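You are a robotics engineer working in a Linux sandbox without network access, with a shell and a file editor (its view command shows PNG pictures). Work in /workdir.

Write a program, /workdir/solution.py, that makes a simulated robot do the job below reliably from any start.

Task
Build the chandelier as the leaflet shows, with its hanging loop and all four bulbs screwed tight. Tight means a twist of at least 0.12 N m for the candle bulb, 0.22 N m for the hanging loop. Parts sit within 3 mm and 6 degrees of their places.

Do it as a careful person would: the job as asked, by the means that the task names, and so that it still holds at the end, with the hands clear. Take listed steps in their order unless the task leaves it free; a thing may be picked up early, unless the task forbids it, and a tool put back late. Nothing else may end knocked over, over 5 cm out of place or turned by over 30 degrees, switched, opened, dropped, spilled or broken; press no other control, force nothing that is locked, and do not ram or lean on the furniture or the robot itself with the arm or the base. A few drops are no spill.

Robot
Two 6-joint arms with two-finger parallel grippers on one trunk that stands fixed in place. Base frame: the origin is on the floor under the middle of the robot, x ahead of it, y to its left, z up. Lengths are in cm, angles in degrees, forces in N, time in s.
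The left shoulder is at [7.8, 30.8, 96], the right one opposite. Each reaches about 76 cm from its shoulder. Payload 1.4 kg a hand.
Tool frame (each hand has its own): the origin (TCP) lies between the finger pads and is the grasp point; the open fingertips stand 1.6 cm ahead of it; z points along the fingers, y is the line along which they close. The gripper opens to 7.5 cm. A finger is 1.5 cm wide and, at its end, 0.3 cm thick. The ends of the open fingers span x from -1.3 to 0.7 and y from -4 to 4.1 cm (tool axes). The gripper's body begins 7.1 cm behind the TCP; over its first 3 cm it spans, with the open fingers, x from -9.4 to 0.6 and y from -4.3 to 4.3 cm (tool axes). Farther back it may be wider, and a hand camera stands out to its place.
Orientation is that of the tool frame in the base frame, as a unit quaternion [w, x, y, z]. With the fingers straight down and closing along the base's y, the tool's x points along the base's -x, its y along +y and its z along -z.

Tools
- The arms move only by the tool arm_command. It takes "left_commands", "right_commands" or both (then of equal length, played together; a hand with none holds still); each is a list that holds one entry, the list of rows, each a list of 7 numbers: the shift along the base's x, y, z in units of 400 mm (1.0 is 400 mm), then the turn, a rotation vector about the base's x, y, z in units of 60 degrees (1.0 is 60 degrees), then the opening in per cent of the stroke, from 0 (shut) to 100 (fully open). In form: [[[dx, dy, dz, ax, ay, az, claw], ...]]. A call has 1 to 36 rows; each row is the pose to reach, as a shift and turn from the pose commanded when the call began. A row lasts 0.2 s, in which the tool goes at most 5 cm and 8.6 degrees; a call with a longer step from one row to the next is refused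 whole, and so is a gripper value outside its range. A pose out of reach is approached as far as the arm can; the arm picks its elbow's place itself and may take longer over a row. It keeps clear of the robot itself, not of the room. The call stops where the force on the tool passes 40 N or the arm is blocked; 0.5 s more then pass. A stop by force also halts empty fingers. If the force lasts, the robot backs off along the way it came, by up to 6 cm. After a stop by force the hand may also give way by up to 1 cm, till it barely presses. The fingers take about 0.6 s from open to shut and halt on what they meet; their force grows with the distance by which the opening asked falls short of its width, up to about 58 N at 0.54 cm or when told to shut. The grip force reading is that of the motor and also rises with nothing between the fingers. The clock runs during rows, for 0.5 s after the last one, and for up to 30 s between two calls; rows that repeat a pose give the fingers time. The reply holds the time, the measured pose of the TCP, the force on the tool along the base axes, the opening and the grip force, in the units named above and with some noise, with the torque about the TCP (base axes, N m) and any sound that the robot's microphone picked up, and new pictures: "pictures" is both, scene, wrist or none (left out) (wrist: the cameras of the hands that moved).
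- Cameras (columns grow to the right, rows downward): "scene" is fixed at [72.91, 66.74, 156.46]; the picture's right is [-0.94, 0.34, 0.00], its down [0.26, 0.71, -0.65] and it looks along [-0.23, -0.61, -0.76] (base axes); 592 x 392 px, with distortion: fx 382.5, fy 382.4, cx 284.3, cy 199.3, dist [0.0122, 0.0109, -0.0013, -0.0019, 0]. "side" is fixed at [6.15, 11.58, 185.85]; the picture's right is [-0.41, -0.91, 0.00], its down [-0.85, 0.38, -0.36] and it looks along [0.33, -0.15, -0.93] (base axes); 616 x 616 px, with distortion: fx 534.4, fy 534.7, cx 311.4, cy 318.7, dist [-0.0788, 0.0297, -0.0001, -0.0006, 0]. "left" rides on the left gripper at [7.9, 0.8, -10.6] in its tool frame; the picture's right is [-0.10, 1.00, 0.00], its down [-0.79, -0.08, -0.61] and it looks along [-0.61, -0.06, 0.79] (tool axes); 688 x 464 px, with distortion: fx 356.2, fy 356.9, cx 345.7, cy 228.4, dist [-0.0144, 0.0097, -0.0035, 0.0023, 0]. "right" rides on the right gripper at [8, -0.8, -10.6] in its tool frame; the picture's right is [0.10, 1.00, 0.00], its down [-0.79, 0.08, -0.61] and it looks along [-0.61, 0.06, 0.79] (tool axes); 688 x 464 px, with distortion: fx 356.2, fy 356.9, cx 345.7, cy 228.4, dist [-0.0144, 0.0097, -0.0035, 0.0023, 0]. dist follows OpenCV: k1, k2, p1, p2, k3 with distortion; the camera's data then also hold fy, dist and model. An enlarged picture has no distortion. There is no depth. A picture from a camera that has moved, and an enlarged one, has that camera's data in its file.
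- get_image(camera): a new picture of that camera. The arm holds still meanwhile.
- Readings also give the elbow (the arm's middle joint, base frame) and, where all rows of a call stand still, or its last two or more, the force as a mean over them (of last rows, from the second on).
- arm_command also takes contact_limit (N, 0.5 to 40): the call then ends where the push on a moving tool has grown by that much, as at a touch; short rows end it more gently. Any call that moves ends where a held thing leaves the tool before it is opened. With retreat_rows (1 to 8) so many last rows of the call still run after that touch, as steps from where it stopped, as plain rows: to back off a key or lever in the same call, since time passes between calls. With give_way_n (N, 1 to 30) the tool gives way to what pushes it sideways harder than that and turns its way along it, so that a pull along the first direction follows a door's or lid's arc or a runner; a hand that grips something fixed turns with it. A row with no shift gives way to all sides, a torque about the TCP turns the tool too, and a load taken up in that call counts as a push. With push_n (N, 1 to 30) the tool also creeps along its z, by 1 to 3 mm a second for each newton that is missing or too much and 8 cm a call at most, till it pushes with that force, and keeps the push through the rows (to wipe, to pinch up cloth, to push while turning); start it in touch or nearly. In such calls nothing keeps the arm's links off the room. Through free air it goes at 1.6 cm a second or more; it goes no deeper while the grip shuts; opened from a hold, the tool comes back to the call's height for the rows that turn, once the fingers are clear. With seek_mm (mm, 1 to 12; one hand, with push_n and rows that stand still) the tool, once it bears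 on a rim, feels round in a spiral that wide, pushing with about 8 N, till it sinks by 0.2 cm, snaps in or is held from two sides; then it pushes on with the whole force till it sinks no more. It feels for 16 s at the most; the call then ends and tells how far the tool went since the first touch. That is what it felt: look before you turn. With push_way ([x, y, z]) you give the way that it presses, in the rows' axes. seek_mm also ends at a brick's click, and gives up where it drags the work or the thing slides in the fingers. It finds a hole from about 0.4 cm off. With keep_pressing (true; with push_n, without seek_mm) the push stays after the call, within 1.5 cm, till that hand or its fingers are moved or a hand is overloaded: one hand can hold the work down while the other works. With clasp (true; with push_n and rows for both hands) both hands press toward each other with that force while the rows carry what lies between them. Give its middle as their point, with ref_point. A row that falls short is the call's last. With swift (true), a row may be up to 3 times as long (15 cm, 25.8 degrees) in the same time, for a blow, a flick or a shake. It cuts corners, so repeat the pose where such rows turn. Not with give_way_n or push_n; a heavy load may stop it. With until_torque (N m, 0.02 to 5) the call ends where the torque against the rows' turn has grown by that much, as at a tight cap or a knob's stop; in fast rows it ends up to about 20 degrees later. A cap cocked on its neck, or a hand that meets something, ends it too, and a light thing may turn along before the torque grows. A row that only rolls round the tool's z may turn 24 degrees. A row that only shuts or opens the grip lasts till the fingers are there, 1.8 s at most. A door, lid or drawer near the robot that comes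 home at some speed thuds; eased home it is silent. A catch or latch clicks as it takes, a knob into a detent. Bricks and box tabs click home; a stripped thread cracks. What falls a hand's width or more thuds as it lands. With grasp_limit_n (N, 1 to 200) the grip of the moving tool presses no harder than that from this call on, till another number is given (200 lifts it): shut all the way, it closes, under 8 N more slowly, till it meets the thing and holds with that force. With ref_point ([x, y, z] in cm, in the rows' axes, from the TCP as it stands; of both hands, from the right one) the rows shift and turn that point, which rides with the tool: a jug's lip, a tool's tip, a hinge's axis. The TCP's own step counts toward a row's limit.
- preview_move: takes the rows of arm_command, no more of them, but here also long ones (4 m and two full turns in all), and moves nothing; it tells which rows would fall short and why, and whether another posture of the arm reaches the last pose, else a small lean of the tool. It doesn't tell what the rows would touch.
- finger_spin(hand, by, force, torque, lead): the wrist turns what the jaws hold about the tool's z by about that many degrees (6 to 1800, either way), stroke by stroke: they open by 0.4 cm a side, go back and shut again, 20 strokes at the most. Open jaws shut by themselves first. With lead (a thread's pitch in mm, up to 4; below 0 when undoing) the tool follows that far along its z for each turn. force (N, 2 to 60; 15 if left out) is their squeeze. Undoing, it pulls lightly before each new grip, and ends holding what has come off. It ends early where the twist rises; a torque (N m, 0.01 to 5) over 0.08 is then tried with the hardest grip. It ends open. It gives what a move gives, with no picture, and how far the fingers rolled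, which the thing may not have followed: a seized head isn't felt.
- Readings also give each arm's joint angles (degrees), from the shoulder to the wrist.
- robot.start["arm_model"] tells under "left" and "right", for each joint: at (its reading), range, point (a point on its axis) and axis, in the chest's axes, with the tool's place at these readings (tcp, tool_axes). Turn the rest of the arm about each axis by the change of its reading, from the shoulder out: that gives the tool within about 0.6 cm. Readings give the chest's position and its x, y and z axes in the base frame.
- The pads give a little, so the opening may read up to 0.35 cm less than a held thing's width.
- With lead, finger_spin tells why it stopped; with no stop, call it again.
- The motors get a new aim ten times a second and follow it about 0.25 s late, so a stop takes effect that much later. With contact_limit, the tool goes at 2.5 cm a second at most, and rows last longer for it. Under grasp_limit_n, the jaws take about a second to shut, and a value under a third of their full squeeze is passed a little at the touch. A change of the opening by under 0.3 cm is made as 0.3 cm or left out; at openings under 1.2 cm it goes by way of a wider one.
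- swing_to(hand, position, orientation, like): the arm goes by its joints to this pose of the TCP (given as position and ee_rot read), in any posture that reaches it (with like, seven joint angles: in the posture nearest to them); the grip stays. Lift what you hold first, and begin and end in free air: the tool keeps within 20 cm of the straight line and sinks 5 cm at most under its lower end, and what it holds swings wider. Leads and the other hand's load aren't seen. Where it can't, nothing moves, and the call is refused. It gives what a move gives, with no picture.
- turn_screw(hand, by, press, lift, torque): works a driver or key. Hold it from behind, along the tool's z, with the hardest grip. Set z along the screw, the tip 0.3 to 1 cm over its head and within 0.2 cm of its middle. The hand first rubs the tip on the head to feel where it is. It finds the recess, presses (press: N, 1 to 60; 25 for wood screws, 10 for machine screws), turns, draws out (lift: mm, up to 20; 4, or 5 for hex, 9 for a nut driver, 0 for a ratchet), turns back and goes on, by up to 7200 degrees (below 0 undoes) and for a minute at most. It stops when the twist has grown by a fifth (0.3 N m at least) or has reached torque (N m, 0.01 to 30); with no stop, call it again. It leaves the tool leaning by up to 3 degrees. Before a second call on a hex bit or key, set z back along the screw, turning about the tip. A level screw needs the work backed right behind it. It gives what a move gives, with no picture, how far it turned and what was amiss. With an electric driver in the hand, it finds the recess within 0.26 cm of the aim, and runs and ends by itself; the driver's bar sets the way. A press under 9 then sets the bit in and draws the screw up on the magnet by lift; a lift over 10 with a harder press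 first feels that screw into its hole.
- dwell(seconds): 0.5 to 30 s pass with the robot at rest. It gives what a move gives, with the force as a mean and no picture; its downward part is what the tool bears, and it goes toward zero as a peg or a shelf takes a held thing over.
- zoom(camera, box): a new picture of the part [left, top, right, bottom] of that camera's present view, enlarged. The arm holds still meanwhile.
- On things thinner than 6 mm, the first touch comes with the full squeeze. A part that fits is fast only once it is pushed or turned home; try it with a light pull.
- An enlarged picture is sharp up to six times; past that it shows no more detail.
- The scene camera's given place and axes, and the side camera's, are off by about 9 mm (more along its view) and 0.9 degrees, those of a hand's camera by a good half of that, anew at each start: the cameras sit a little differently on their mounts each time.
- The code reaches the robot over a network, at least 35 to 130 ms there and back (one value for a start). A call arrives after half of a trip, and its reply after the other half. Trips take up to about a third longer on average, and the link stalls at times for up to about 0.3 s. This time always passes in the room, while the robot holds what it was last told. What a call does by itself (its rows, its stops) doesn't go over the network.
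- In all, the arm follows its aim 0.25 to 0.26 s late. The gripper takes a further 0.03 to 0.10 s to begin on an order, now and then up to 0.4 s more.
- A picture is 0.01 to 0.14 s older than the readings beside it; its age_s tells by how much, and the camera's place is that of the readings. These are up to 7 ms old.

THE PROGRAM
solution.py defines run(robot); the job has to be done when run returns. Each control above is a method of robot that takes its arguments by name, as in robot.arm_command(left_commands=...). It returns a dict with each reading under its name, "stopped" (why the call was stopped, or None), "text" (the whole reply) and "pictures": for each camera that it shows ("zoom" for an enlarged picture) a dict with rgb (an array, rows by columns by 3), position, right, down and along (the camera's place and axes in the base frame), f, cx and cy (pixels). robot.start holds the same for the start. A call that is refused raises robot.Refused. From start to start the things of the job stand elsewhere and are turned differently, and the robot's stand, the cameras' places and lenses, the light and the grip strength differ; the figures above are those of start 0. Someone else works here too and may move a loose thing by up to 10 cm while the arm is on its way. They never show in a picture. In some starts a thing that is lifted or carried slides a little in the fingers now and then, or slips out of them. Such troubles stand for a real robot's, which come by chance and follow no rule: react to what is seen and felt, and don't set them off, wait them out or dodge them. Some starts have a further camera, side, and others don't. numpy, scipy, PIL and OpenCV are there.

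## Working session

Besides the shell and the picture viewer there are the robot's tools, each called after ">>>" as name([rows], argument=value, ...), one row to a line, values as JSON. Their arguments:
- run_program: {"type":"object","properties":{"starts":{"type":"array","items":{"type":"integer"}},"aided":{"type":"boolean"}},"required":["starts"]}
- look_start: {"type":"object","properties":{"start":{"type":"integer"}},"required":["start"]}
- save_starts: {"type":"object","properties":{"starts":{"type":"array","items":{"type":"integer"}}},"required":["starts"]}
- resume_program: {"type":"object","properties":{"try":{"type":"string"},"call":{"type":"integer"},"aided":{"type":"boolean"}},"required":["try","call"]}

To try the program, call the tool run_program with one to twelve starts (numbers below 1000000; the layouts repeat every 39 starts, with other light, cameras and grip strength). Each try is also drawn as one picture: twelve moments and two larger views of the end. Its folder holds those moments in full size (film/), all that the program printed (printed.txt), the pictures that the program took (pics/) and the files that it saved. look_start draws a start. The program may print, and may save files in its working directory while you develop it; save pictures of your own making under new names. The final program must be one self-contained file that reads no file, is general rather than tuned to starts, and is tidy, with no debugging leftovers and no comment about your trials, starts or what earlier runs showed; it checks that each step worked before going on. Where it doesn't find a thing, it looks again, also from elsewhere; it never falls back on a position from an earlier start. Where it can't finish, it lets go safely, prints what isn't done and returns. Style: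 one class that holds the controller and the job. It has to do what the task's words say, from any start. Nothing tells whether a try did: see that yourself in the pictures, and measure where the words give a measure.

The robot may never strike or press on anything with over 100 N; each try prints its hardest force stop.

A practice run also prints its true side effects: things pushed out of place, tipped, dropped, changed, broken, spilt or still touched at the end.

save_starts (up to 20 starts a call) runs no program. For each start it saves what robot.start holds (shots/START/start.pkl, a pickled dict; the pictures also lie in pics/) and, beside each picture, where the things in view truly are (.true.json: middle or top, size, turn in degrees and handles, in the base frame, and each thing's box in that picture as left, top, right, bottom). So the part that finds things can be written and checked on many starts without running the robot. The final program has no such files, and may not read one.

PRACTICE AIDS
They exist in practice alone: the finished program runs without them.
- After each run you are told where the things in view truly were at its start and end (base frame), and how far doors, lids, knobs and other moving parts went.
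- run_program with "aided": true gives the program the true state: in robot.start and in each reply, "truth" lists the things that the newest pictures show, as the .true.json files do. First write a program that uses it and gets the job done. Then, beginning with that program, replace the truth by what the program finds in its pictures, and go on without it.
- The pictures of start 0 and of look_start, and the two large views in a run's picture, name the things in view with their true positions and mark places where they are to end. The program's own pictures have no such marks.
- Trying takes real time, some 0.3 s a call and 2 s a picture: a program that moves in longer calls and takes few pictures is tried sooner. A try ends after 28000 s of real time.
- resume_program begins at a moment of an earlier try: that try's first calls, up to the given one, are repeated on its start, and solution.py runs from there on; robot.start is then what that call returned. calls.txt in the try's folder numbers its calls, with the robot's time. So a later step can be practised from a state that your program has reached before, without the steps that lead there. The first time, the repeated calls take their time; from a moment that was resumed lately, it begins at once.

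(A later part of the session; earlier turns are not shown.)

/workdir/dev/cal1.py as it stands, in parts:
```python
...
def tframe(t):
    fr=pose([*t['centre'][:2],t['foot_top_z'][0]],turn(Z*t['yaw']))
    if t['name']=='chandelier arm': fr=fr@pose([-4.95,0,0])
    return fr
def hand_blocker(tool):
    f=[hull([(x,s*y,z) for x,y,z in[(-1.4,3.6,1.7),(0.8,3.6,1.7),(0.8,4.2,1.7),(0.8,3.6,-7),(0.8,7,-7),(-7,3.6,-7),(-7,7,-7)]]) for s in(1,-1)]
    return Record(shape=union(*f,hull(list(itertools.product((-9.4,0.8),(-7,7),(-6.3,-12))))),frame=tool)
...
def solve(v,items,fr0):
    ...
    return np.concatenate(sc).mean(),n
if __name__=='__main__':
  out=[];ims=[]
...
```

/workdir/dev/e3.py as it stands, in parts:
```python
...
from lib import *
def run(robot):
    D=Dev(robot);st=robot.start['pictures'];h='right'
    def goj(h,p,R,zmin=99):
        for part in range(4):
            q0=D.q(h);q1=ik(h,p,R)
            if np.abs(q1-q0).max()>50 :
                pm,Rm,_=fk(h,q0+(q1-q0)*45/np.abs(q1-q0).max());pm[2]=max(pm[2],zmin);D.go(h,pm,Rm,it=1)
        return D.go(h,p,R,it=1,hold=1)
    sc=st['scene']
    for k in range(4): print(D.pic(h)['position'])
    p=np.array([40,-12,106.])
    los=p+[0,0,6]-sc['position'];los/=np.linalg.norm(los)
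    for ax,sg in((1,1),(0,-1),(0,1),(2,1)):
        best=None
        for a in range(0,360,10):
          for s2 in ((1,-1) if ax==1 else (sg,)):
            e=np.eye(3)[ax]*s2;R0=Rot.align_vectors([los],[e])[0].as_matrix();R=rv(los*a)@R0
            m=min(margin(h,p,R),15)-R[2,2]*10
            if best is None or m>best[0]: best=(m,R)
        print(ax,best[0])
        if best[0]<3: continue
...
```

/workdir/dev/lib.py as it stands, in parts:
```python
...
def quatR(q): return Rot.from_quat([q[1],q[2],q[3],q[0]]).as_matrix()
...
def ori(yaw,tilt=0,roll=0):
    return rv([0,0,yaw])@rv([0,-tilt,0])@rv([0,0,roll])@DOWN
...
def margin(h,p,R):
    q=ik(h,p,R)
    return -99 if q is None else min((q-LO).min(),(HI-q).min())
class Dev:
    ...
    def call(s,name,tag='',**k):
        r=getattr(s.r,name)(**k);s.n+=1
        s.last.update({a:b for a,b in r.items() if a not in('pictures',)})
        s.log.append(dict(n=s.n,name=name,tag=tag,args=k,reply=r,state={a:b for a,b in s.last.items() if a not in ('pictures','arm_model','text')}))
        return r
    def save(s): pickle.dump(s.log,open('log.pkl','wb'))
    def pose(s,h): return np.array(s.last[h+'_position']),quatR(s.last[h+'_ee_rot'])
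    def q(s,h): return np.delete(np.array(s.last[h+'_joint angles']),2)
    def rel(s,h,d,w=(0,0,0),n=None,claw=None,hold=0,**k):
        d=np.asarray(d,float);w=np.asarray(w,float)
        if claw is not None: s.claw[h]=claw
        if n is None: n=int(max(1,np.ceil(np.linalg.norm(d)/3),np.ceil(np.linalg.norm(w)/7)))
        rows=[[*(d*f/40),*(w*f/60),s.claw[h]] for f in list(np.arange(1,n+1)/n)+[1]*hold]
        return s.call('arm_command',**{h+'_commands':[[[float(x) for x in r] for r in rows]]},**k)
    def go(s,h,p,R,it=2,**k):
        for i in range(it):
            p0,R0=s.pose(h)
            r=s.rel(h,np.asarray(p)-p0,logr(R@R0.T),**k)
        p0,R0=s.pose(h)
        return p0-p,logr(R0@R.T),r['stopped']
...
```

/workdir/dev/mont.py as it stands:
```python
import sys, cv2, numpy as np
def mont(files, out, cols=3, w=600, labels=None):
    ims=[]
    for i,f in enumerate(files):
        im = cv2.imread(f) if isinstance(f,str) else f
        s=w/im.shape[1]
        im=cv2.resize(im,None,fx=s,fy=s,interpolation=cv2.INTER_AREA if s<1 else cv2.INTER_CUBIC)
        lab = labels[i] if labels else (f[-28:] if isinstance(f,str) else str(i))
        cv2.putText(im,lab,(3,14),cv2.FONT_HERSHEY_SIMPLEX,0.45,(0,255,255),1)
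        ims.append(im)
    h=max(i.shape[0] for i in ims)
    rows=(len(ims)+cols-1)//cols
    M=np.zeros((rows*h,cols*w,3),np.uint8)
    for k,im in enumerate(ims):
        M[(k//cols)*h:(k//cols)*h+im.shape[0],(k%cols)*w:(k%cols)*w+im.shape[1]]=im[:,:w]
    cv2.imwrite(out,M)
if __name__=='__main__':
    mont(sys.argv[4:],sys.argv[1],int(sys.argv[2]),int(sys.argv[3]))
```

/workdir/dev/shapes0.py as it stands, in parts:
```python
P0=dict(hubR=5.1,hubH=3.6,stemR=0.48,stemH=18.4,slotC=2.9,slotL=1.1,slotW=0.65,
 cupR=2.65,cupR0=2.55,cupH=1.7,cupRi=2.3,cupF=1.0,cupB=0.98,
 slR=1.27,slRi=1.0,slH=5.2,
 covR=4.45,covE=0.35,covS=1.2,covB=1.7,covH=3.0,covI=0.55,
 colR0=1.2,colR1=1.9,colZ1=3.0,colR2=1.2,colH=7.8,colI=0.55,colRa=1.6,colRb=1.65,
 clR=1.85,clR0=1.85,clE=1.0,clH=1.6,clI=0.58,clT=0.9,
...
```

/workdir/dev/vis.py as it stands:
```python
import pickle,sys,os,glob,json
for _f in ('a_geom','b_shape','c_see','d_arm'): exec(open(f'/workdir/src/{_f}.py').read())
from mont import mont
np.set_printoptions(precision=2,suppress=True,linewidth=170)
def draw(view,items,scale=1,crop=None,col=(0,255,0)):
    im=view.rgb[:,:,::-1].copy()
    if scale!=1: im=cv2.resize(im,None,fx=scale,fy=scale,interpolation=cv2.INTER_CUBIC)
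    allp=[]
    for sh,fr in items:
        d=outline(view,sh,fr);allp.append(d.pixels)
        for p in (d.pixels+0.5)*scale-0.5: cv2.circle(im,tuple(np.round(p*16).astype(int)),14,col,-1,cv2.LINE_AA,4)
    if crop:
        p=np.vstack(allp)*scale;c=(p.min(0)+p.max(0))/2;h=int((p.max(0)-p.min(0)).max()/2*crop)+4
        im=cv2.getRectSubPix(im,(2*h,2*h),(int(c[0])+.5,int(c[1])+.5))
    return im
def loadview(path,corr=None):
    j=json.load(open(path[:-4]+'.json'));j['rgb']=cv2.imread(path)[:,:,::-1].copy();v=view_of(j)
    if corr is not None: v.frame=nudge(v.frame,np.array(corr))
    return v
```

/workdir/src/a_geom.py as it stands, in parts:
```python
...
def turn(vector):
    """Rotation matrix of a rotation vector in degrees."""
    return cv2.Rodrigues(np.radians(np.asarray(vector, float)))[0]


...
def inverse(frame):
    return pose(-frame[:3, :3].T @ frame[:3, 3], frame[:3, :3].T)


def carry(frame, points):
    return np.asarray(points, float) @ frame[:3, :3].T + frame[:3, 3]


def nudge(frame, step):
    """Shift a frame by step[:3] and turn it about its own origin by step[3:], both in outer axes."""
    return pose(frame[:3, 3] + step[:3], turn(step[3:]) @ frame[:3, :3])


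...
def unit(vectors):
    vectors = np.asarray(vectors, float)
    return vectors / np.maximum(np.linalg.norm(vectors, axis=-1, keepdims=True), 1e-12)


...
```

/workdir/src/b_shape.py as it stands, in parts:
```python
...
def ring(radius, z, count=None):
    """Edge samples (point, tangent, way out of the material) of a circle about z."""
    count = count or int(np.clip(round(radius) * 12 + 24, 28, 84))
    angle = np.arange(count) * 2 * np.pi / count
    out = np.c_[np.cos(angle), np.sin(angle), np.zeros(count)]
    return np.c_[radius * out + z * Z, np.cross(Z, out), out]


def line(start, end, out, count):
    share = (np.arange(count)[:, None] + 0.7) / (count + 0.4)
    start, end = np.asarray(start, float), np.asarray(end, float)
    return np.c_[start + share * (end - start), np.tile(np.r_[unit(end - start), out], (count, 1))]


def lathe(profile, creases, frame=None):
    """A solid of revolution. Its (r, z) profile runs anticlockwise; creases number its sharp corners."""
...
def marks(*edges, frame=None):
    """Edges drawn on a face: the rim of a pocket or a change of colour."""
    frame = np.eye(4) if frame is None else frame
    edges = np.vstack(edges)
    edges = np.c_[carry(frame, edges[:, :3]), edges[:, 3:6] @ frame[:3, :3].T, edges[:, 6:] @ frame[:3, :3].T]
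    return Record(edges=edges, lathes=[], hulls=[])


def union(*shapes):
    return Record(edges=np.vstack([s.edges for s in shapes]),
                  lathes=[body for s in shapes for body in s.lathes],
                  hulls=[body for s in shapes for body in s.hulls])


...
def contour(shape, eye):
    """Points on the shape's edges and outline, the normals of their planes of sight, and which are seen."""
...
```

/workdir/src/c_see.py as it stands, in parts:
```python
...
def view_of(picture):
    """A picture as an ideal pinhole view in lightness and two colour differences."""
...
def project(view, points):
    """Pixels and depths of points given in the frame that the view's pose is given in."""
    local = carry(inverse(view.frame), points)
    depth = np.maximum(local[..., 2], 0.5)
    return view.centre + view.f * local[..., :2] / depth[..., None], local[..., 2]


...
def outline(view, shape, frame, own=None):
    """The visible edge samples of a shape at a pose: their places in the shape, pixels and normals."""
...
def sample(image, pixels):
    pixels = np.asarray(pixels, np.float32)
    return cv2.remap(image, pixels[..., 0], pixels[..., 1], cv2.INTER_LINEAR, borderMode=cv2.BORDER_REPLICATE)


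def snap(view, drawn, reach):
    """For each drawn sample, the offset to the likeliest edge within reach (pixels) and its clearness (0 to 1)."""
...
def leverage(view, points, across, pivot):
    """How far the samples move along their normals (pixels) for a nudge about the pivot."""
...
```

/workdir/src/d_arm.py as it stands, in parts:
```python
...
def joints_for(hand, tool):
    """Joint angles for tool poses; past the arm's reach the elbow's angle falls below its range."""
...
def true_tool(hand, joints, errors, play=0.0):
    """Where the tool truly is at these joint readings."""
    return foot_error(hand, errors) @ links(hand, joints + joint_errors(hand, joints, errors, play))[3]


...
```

```bash
cd /workdir/dev; R=$(ls -d ../runs/*_start0 | tail -1); cat $R/printed.txt; cat > h1.py <<EOF
from vis import *
from lib import quatR
CAL,MOUNT=pickle.load(open('CAL.pkl','rb'))
L=pickle.load(open('$R/log.pkl','rb'))
def toolof(e,h='right'): return true_tool(h,joints_for(h,pose(e['state'][h+'_position'],quatR(e['state'][h+'_ee_rot']))),CAL[0,h])
if __name__=='__main__':
  ims=[]
  for e in L:
    if e['tag'].startswith('hand'):
        v=view_of(e['reply']['pictures']['zoom']);v.frame=nudge(v.frame,np.array([-1.,-0.18,-0.66,0.76,0.22,-0.69]));T=toolof(e);ax=int(e['tag'][4])
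        a,b={1:(0,2),0:(1,2),2:(1,0)}[ax]
        us=np.arange(-16,13,1/22);ws=np.arange(-27,3,1/22) if ax<2 else np.arange(-15,15,1/22)
        G=np.zeros((len(ws),len(us),3));G[...,a]=us;G[...,b]=ws[:,None]
        if ax==0: G[...,0]=-4
        if ax==2: G[...,2]=-9
        px=project(v,carry(T,G))[0];im=sample(v.rgb[:,:,::-1].copy(),px);im=(255*(im/255.)**0.6).astype(np.uint8)
        for u in range(-16,13,2):
            x=int((u+16)*22);cv2.line(im,(x,0),(x,im.shape[0]),(0,200,0) if u==0 else (90,140,90),1);cv2.putText(im,str(u),(x+2,30),0,0.4,(0,0,255),1)
        for w in range(int(ws[0])+1,int(ws[-1])+1,2):
            y=int((w-ws[0])*22);cv2.line(im,(0,y),(im.shape[1],y),(0,200,0) if w==0 else (90,140,90),1);cv2.putText(im,str(w),(2,y-2),0,0.4,(0,0,255),1)
        ims.append(im)
  mont(ims[:6],'m1.png',3,638)
EOF
python3 h1.py
```

```text
[ 15.22 -50.12 111.69]
[ 15.23 -50.12 111.69]
[ 15.23 -50.12 111.69]
[ 15.23 -50.12 111.69]
1 23.842784206107172
0 4.683325234618335
0 23.74395063488174
2 -94.37970302835525
Traceback (most recent call last):
  File "solution.py", line 40, in run
    look(h,'loop',[49.5,-7,75],(-10,100),4,12)
    ~~~~^^^^^^^^^^^^^^^^^^^^^^^^^^^^^^^^^^^^^^
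  File "solution.py", line 37, in look
    goj(h,np.r_[p[:2],99],R if margin(h,np.r_[p[:2],99],R)>0 else ori(yaw,tilt)) ;goj(h,p,R,80);cam=D.pic(h,name);D.zoomat(h,cam,c,half,tag=name);D.rel(h,[0,0,99-p[2]])
    ~~~^^^^^^^^^^^^^^^^^^^^^^^^^^^^^^^^^^^^^^^^^^^^^^^^^^^^^^^^^^^^^^^^^^^^^^^^^
  File "solution.py", line 8, in goj
    if np.abs(q1-q0).max()>50 :
              ~~^~~
TypeError: unsupported operand type(s) for -: 'NoneType' and 'float'Traceback (most recent call last):
  File "/workdir/dev/h1.py", line 4, in <module>
    L=pickle.load(open('../runs/006_start0/log.pkl','rb'))
                  ~~~~^^^^^^^^^^^^^^^^^^^^^^^^^^^^^^^^^^^
FileNotFoundError: [Errno 2] No such file or directory: '../runs/006_start0/log.pkl'
```

View /workdir/dev/m1.png

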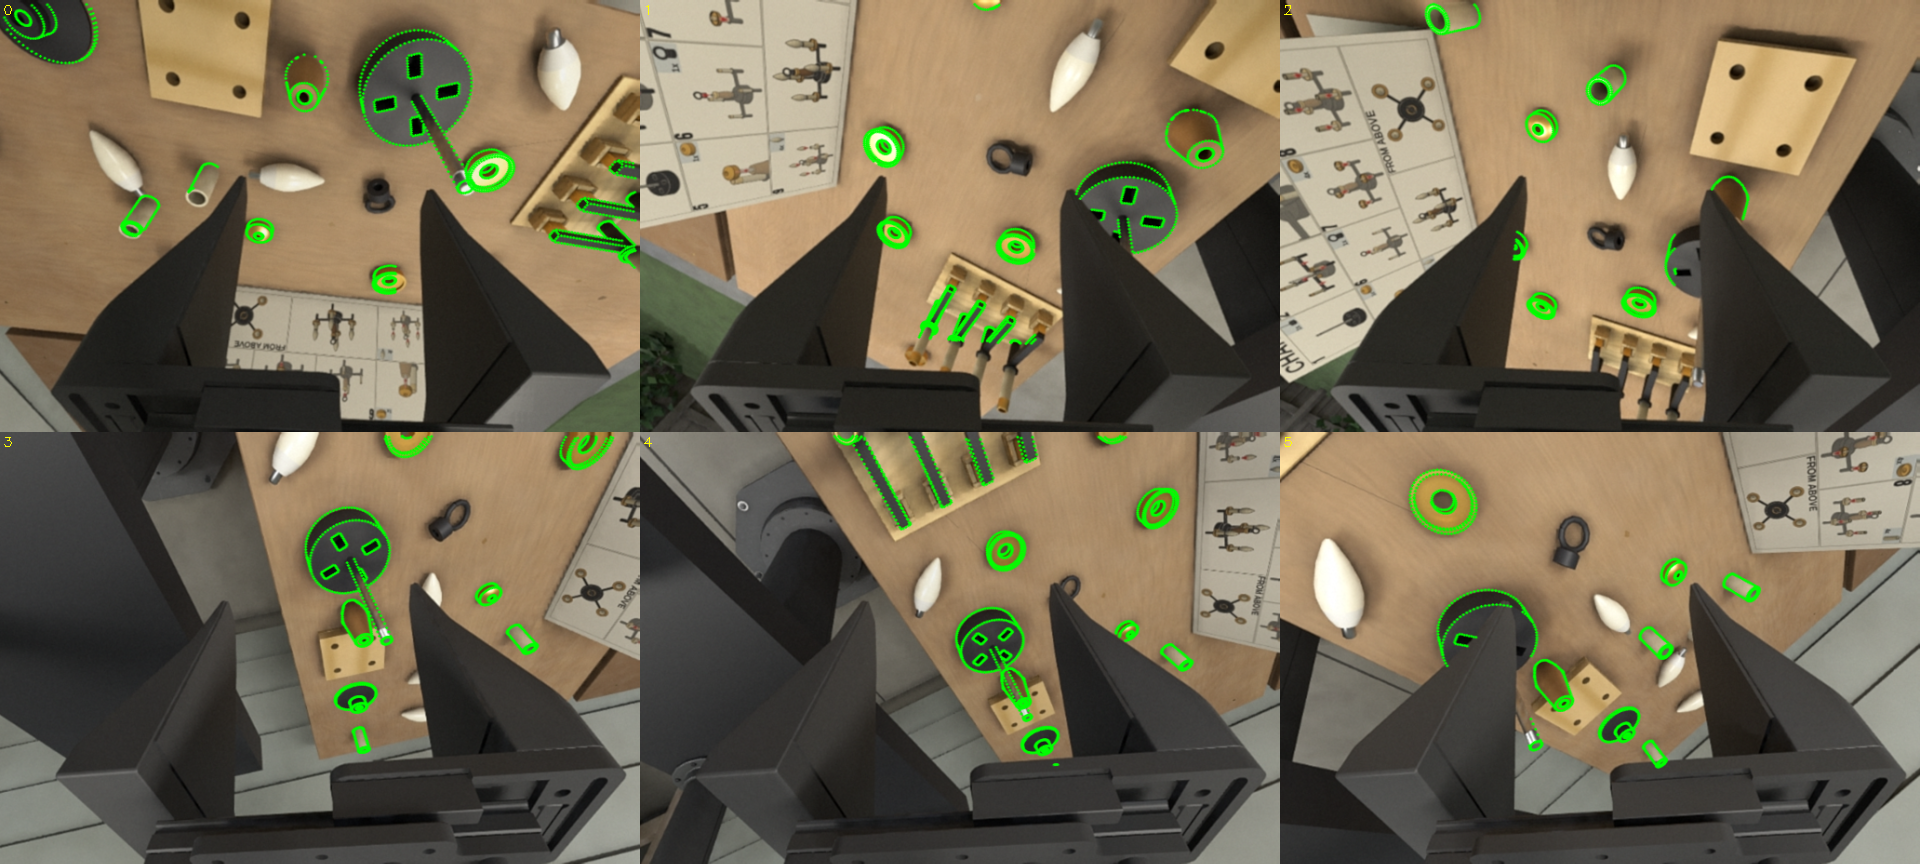

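```bash
cd /workdir/dev; python3 - <<'EOF'
s=open('e3.py').read()
s=s.replace("def run(robot):\n    D=Dev(robot);","def run(robot):\n    D=Dev(robot)\n    try: go(D,robot)\n    finally: D.save()\ndef go(D,robot):\n    ")
s=s.replace("            goj(h,np.r_[p[:2],99],R if margin(h,np.r_[p[:2],99],R)>0 else ori(yaw,tilt)) ;","            up=np.r_[p[:2],max(99,p[2])]\n            while margin(h,up,R)<1: up[0]-=1\n            goj(h,up,R);")
s=s.replace("D.rel(h,[0,0,99-p[2]])","D.go(h,up,R,it=1)").replace("(-10,100),4,12","(-10,-50),4,12")
s=s.replace("for ax,sg in((1,1),(0,-1),(0,1),(2,1)):","for ax,sg in((1,1),(0,-1),(0,1)):")
open('e3.py','w').write(s)
EOF
cp e3.py ../solution.py; sed -i 's/006_start0/007_start0/' h1.py
```

```text
(no output)
```

>>> run_program(starts=[0])

```text
start 0: the program ran to its end; ended at 138 s after 124 calls; force stops 0; side effects: none; picture: runs/007_start0/film.png
truly, at the start (base frame, cm): chandelier hub middle [36.3, -8.4, 83.2], turned 24.0 degrees; chandelier arm middle [33.5, 20.9, 80.7], turned 90.0 degrees; candle cup middle [61.3, 13.6, 74.8], turned -15.0 degrees; candle sleeve middle [68.5, -33.2, 76.6], turned -89.0 degrees; chandelier arm middle [38.7, 20.9, 80.7], turned 90.0 degrees; candle cup middle [48.0, 45.9, 74.8], turned 95.0 degrees; candle sleeve middle [51.6, -29.0, 76.6], turned -50.0 degrees; chandelier arm middle [43.9, 20.9, 80.7], turned 90.0 degrees; candle cup middle [66.3, -0.5, 74.8], turned 49.0 degrees; candle sleeve middle [36.9, -58.6, 76.6], turned -65.0 degrees; chandelier arm middle [49.1, 20.9, 80.7], turned 90.0 degrees; candle cup middle [43.8, 4.5, 74.8], turned -42.0 degrees; candle sleeve middle [58.5, -37.4, 76.6], turned 82.0 degrees; hub cover middle [36.7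, -43.9, 75.5], turned -35.0 degrees; oak column middle [36.8, -19.1, 77.9], turned 99.0 degrees; brass collar middle [60.1, -22.1, 74.8], turned 79.0 degrees
truly, at the end (base frame, cm): chandelier hub middle [36.3, -8.4, 83.2], turned 24.0 degrees; chandelier arm middle [33.5, 20.9, 80.7], turned 90.0 degrees; candle cup middle [61.3, 13.6, 74.8], turned -15.0 degrees; candle sleeve middle [68.5, -33.2, 76.6], turned -89.0 degrees; chandelier arm middle [38.7, 20.9, 80.7], turned 90.0 degrees; candle cup middle [48.0, 45.9, 74.8], turned 95.0 degrees; candle sleeve middle [51.6, -29.0, 76.6], turned -50.0 degrees; chandelier arm middle [43.9, 20.9, 80.7], turned 90.0 degrees; candle cup middle [66.3, -0.5, 74.8], turned 49.0 degrees; candle sleeve middle [36.9, -58.6, 76.6], turned -65.0 degrees; chandelier arm middle [49.1, 20.9, 80.7], turned 90.0 degrees; candle cup middle [43.8, 4.5, 74.8], turned -42.0 degrees; candle sleeve middle [58.5, -37.4, 76.6], turned 82.0 degrees; hub cover middle [36.7, -43.9, 75.5], turned -35.0 degrees; oak column middle [36.8, -19.1, 77.9], turned 99.0 degrees; brass collar middle [60.1, -22.1, 74.8], turned 79.0 degrees
[ 15.22 -50.12 111.69]
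[ 15.23 -50.12 111.69]
[ 15.23 -50.12 111.69]
[ 15.23 -50.12 111.69]
1 23.842784206107172
0 4.683325234618335
0 23.74395063488174
```

```bash
cd /workdir/dev; python3 h1.py
```

```text
(no output)
```

View /workdir/dev/m1.png

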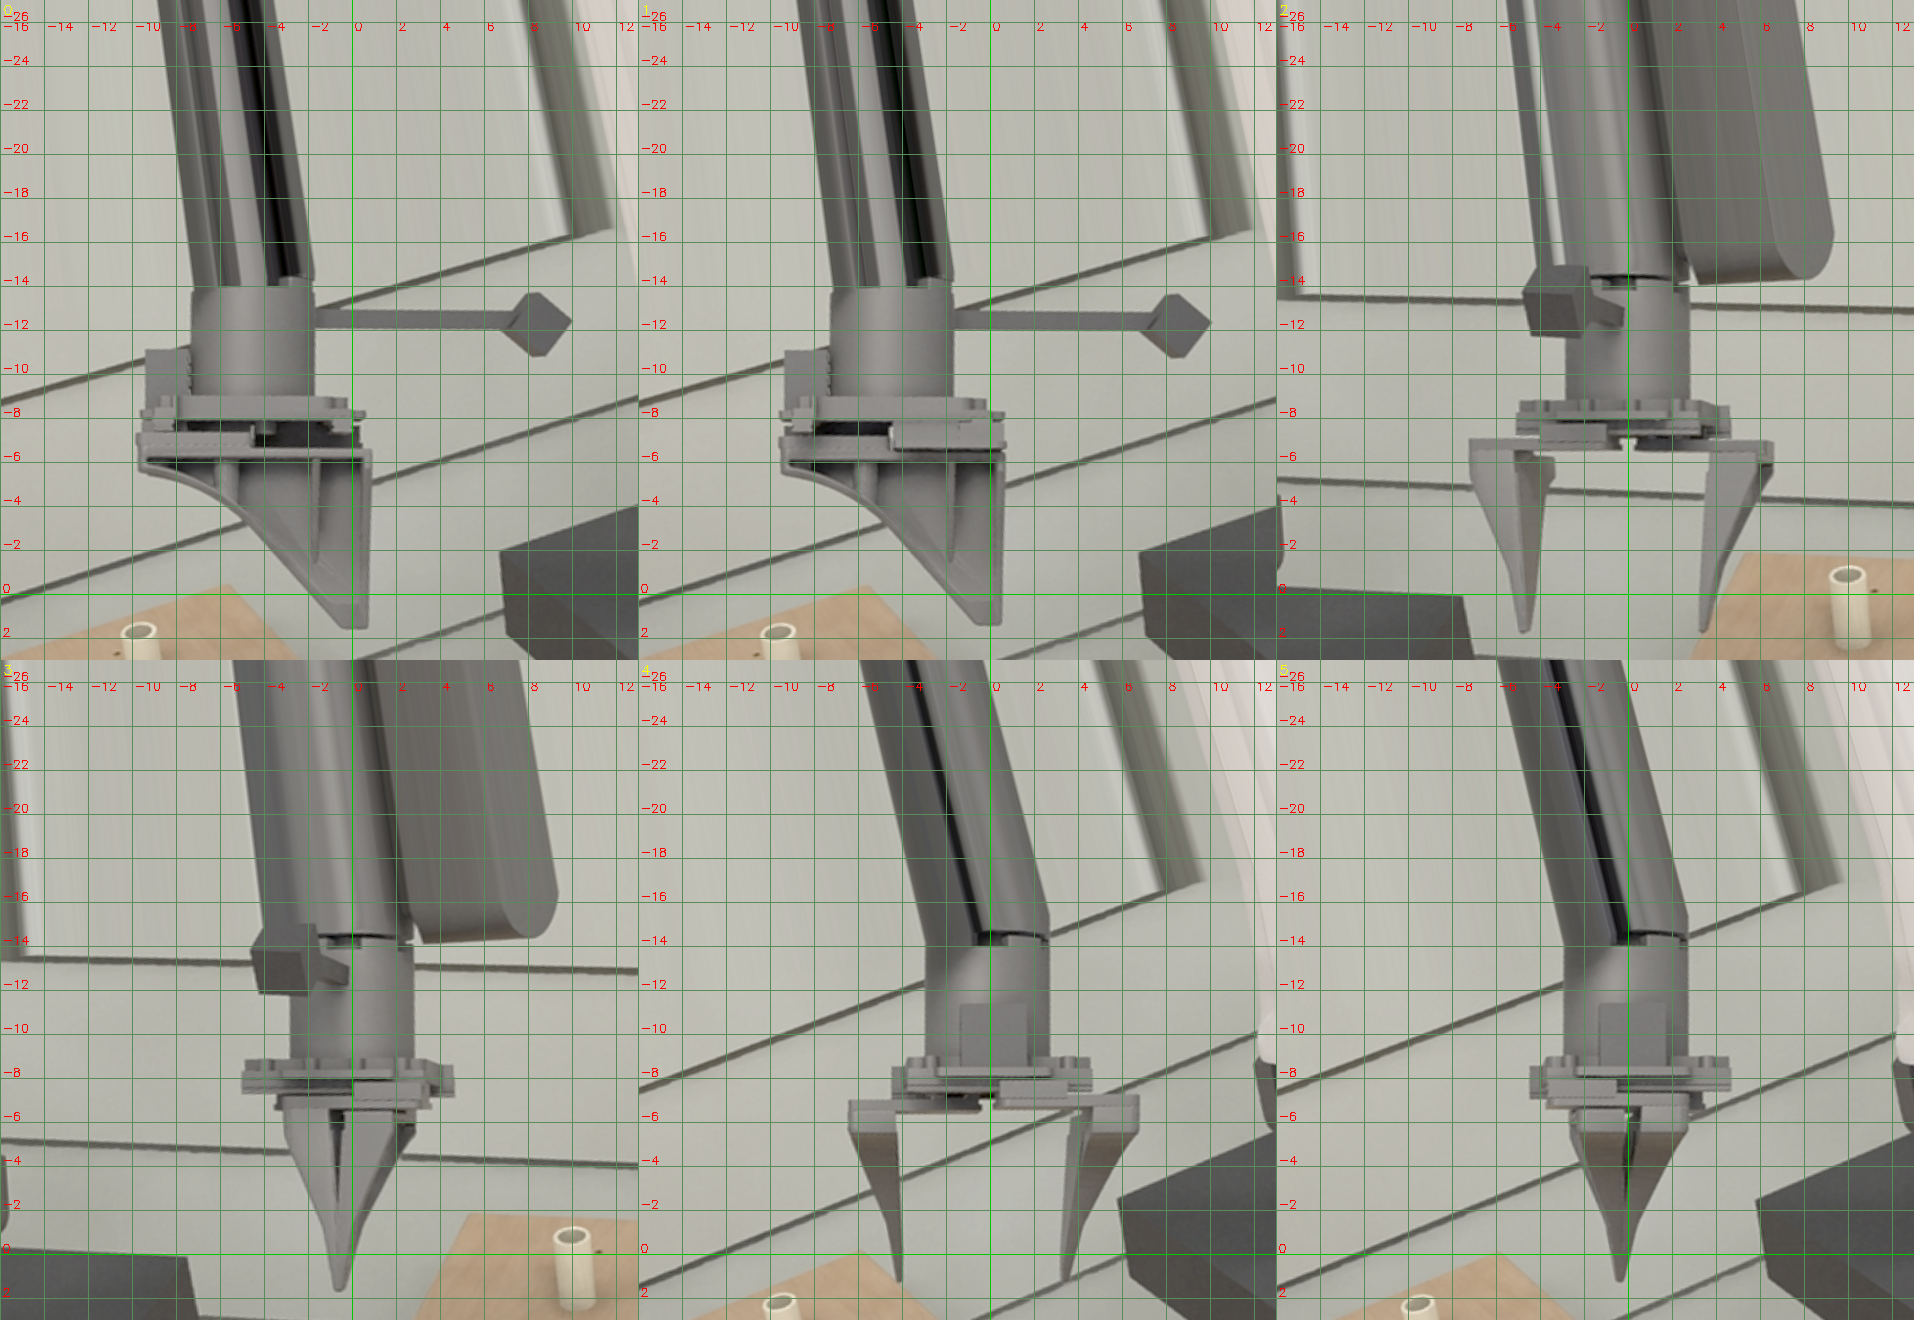

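```bash
cd /workdir/dev; cat > h2.py <<'EOF'
from h1 import *
ims=[];lab=[]
for e in L:
    if (e['name']=='zoom' and not e['tag'].startswith(('hand','fing'))) or e['tag'] in('fing100','fing40'):
        im=list(e['reply']['pictures'].values())[0]['rgb'][:,:,::-1].copy()
        if e['tag'].startswith('fing'): im=(255*(im/255.)**0.55).astype(np.uint8)
        ims.append(im);lab.append(f"{e['n']} {e['tag']}")
mont(ims[1:],'m1.png',4,480,lab[1:])
EOF
python3 h2.py
```

```text
(no output)
```

View /workdir/dev/m1.png

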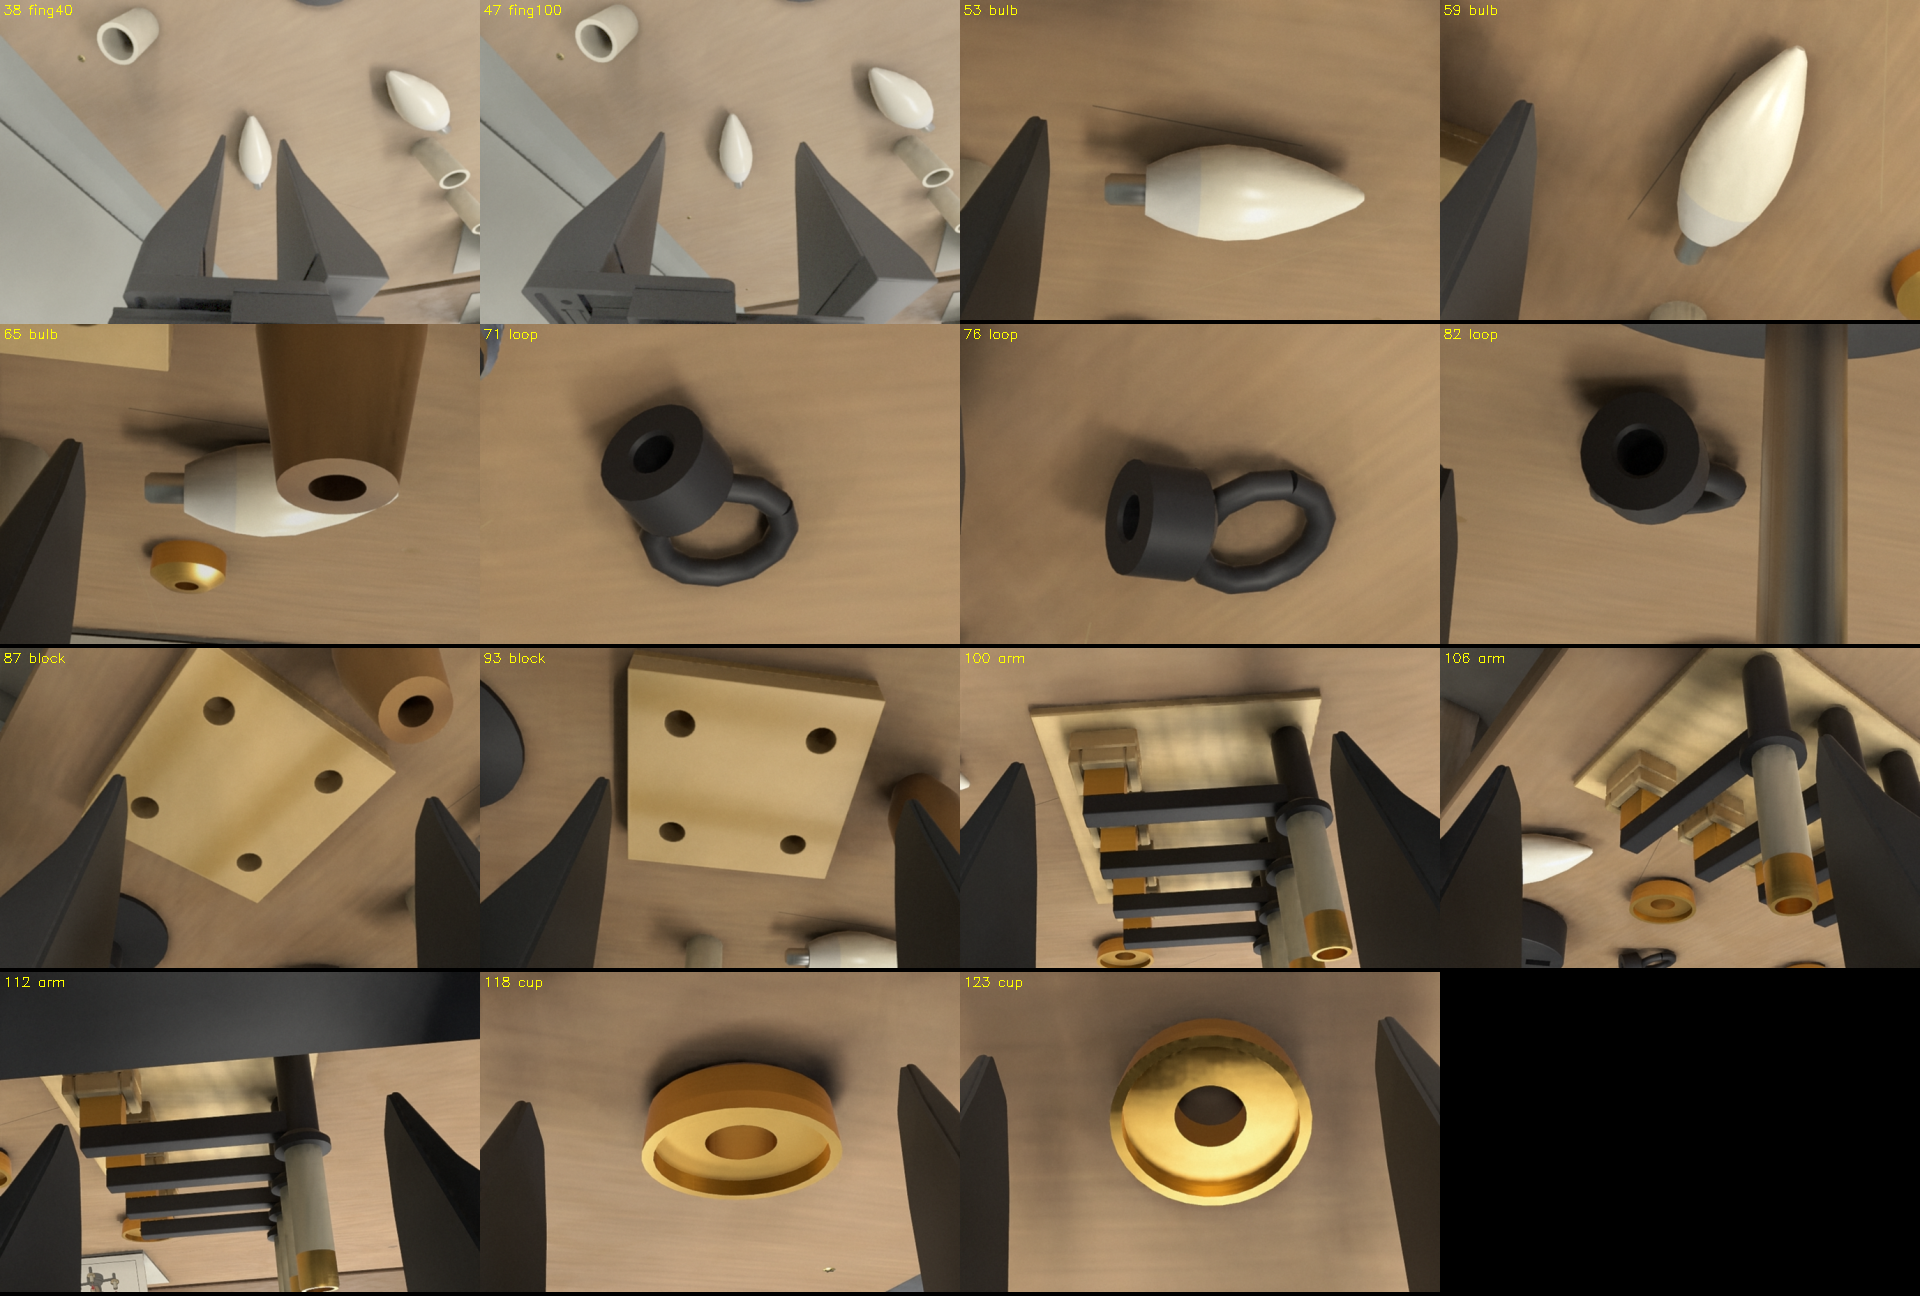

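```bash
cd /workdir/dev; cat >> shapes0.py <<'EOF'
P0.update(bP=0.5,bL=1.2,b0=1.1,bz1=3.0,b1=1.55,b2=1.72,b3=1.62,b4=1.3,b5=0.8,b6=0.15,bH=9.3,
 lR=1.35,lH=2.1,lI=0.55,lC=3.6,lM=1.55,lT=0.42,kS=5.5,kH=1.8,kC=3.2,kR=0.62,cupZ=0.8,colZa=1.2,colZb=5.5,aTen0=1.0,
 rX0=-2.6,rX1=10.9,rY=10.4,rH=0.6)
_old=shapes
def shapes(P):
    p=Record(**P);S=_old(P)
    S['bulb']=union(lathe([(0,0),(p.bP,0),(p.bP,p.bL),(p.b0,p.bL),(p.b1,p.bz1),(p.b2,4),(p.b3,5.2),(p.b4,6.5),(p.b5,8),(p.b6,p.bH),(0,p.bH)],[1,2,3,9]))
    a=np.radians(np.arange(0,360,30)+15)
    S['loop']=union(lathe([(p.lI,0),(p.lR,0),(p.lR,p.lH),(0,p.lH),(0,1.3),(p.lI,1.3)],[0,1,2]),lathe(np.c_[p.lM+p.lT*np.cos(a),p.lT*np.sin(a)],[],pose([0,0,p.lC],turn(X*90))))
    S['block']=union(box((-p.kS,-p.kS,0),(p.kS,p.kS,p.kH)),*[marks(ring(p.kR,p.kH)*[1,1,1,1,1,1,0,0,0]+[0,0,0,0,0,0,0,0,1],frame=pose([i*p.kC,j*p.kC,0])) for i in(-1,1) for j in(-1,1)])
    S['candle cup']=lathe([(p.cupB,0),(p.cupR0,0),(p.cupR,p.cupZ),(p.cupR,p.cupH),(p.cupRi,p.cupH),(p.cupRi,p.cupF),(p.cupB,p.cupF)],[0,1,3,4,5,6])
    S['chandelier arm']=union(S['chandelier arm'],box((-p.aTenL,-p.aTenW,p.aTen0),(p.aTenL,p.aTenW,p.aBar0)))
    S['plate']=box((p.rX0,-p.rY,0),(p.rX1,p.rY,p.rH))
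    return S
EOF
cat > h3.py <<'EOF'
from h1 import *
import cal1
from cal1 import hand_blocker,tframe
exec(open('shapes0.py').read())
P=dict(P0);P.update(json.load(open('P.json')));S=shapes(P)
T=pickle.load(open('../runs/005_start0/start.pkl','rb'))['truth'];items=[(S[t['name']],tframe(t)) for t in T]
V=[]
for a,b in zip(L,L[1:]):
    if b['name']=='zoom' and not b['tag'].startswith(('hand','fing')):
        h=a['args']['camera'];v=view_of(a['reply']['pictures'][h]);z=view_of(b['reply']['pictures']['zoom'])
        tool=true_tool(h,joints_for(h,v.frame@inverse(MOUNT[h])),CAL[0,h]);z.frame=tool@nudge(MOUNT[h],CAL[0,h][15:]);z.blockers=[hand_blocker(tool)];z.tag=b['tag'];V.append(z)
c=[0.07,0.02,-0.77,-0.04,-0.14,0.43]
for f,t in(('007','bulb loop block'),('006','arm')):
    v=loadview(f'../runs/002_start0/pics/{f}_zoom.png',c);v.tag=t;V.append(v)
v=loadview(f'../runs/002_start0/pics/009_zoom.png',[-1.,-0.18,-0.66,0.76,0.22,-0.69]);v.tag='arm';V.append(v)
V=[v for i,v in enumerate(V) if i not in(2,10)]
def lying(p,d,roll=0): 
    d=unit(d);x=unit(np.cross(Z,d));return pose(p,np.c_[x,np.cross(d,x),d])
O={'bulb':[('bulb',lying([49.46,-24.03,75.3],[-.54,9.3,.3]))],'loop':[('loop',lying([48.6,-8.3,75.35],[2.75,1.48,-0.55]))],'block':[('block',pose([36.45,-28.45,74]))],
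 'arm':[('chandelier arm',tframe(t)) for t in T if t['name']=='chandelier arm']+[('plate',pose([41.3,15.95,74],turn(Z*90)))],'cup':[('candle cup',pose([48,45.9,74]))]}
keys=[k for k in P if k[0] in'blkar' or k.startswith('cup')];ok=[(t,i) for t in O for i in range(len(O[t]))];O0={t:list(O[t]) for t in O};C0=[v.frame.copy() for v in V]
for it,reach in enumerate([.7,.6,.5,.4,.4,.3,.3,.25,.25,.2,.2,.2,.15,.15,.12,.1,.1,.08,.08]):
    S=shapes(P);n=len(keys)+6*len(V)+6*len(ok);H=np.zeros((n,n));g=np.zeros(n);Sd=[shapes({**P,k:P[k]+1e-4}) for k in keys];rms=[]
    for iv,v in enumerate(V):
      for io,(t,i) in enumerate(ok):
        if t not in v.tag: continue
        name,fr=O[t][i];bl=v.blockers;v.blockers=bl+[Record(shape=S[a],frame=b) for j,(a,b) in enumerate(O[t]) if j!=i and a!='plate'];d=outline(v,S[name],fr);v.blockers=bl
        if len(d.pixels)<10: continue
        px=v.f/d.depth.mean();off,w=snap(v,d,reach*px);w=w/(1+(off/(reach*px*0.4))**2)**2/(0.03*px)**2
        J=np.zeros((len(off),n));W=carry(fr,d.points)
        J[:,len(keys)+6*iv:][:,:6]=-leverage(v,W,d.across,v.frame[:3,3]);J[:,len(keys)+6*len(V)+6*io:][:,:6]=leverage(v,W,d.across,fr[:3,3])
        if it>2:
          eye=carry(inverse(fr),v.frame[:3,3])
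          for j,k in enumerate(keys):
            if np.array_equal(Sd[j][name].edges,S[name].edges) and all(np.array_equal(a.flanks,b.flanks) for a,b in zip(Sd[j][name].lathes,S[name].lathes)): continue
            pts=contour(Sd[j][name],eye)[0]
            if len(pts)==len(d.valid): J[:,j]=((project(v,carry(fr,pts[d.valid]))[0]-d.pixels)*d.across).sum(1)/1e-4
        H+=J.T@(J*w[:,None]);g+=J.T@(w*off);rms.append(np.median(np.abs(off))/px)
    for j,k in enumerate(keys): H[j,j]+=1/0.05**2+(1e9 if k in('aTop','cupH') else 0)
    for j,v in enumerate(V):
        i=len(keys)+6*j;w=1/np.array([.05,.05,.03,.05,.05,.05])**2;H[i:i+6,i:i+6]+=np.diag(w);g[i:i+6]+=w*gap(C0[j],v.frame)
    for j,(t,k) in enumerate(ok):
        i=len(keys)+6*len(V)+6*j;w=1/np.array([1,1,1,10,10,10] if t in('bulb','loop') else [.3,.3,.003,.01,.01,.3])**2;H[i:i+6,i:i+6]+=np.diag(w);g[i:i+6]+=w*gap(O0[t][k][1],O[t][k][1])
    x=np.linalg.solve(H,g)
    for j,k in enumerate(keys): P[k]+=x[j]
    for j,v in enumerate(V): v.frame=nudge(v.frame,x[len(keys)+6*j:][:6])
    for j,(t,k) in enumerate(ok): O[t][k]=(O[t][k][0],nudge(O[t][k][1],x[len(keys)+6*len(V)+6*j:][:6]))
print({k:round(float(P[k]),3) for k in keys})
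for t in O:
    for a,b in O[t]: print(a,b[:3,3],b[:3,2],b[:3,0])
json.dump(P,open('P2.json','w'));S=shapes(P)
mont([draw(v,[(S[a],b) for t in O if t in v.tag for a,b in O[t]],crop=1.1) for i,v in enumerate(V) if i in(0,1,2,3,5,7,8,9)],'m1.png',4,480)
EOF
time python3 h3.py
```

```text
{'cupR': 2.488, 'cupR0': 1.821, 'cupH': 1.706, 'cupRi': 2.446, 'cupF': 1.304, 'cupB': 0.959, 'aX': 9.595, 'aTubeR': 0.877, 'aTop': 12.2, 'aBore': 0.618, 'aFlR': 1.347, 'aFl0': 5.167, 'aFl1': 5.571, 'aFoot': 0.879, 'aBarW': 0.574, 'aBar0': 3.653, 'aBar1': 4.75, 'aEnd': -0.905, 'aCap': 10.592, 'aTenW': 0.602, 'aTenL': 1.091, 'bP': 0.5, 'bL': 1.387, 'b0': 0.901, 'bz1': 2.781, 'b1': 1.455, 'b2': 1.672, 'b3': 1.624, 'b4': 1.308, 'b5': 0.765, 'b6': 0.004, 'bH': 9.095, 'lR': 1.385, 'lH': 1.573, 'lI': 0.544, 'lC': 3.6, 'lM': 1.55, 'lT': 0.42, 'kS': 5.511, 'kH': 1.8, 'kC': 3.211, 'kR': 0.677, 'cupZ': 0.505, 'aTen0': 1.453, 'rX0': -2.379, 'rX1': 10.768, 'rY': 10.246, 'rH': 0.41}
bulb [ 49.57 -23.82  75.87] [-0.05  1.   -0.04] [-1.   -0.05 -0.  ]
loop [48.47 -8.11 75.79] [ 0.88  0.4  -0.26] [-0.42  0.91 -0.04]
block [ 36.69 -28.61  74.  ] [-0.  0.  1.] [ 1. -0.  0.]
chandelier arm [33.46 15.88 74.6 ] [-0.  0.  1.] [ 0.  1. -0.]
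chandelier arm [38.67 15.87 74.6 ] [-0. -0.  1.] [0. 1. 0.]
chandelier arm [43.88 15.87 74.6 ] [-0. -0.  1.] [0. 1. 0.]
chandelier arm [49.08 15.86 74.6 ] [-0. -0.  1.] [0. 1. 0.]
plate [41.24 16.17 74.  ] [ 0. -0.  1.] [0. 1. 0.]
candle cup [47.77 46.1  74.  ] [-0. -0.  1.] [ 1. -0.  0.]
real	0m18.683s
user	0m27.531s
sys	0m0.292s
```

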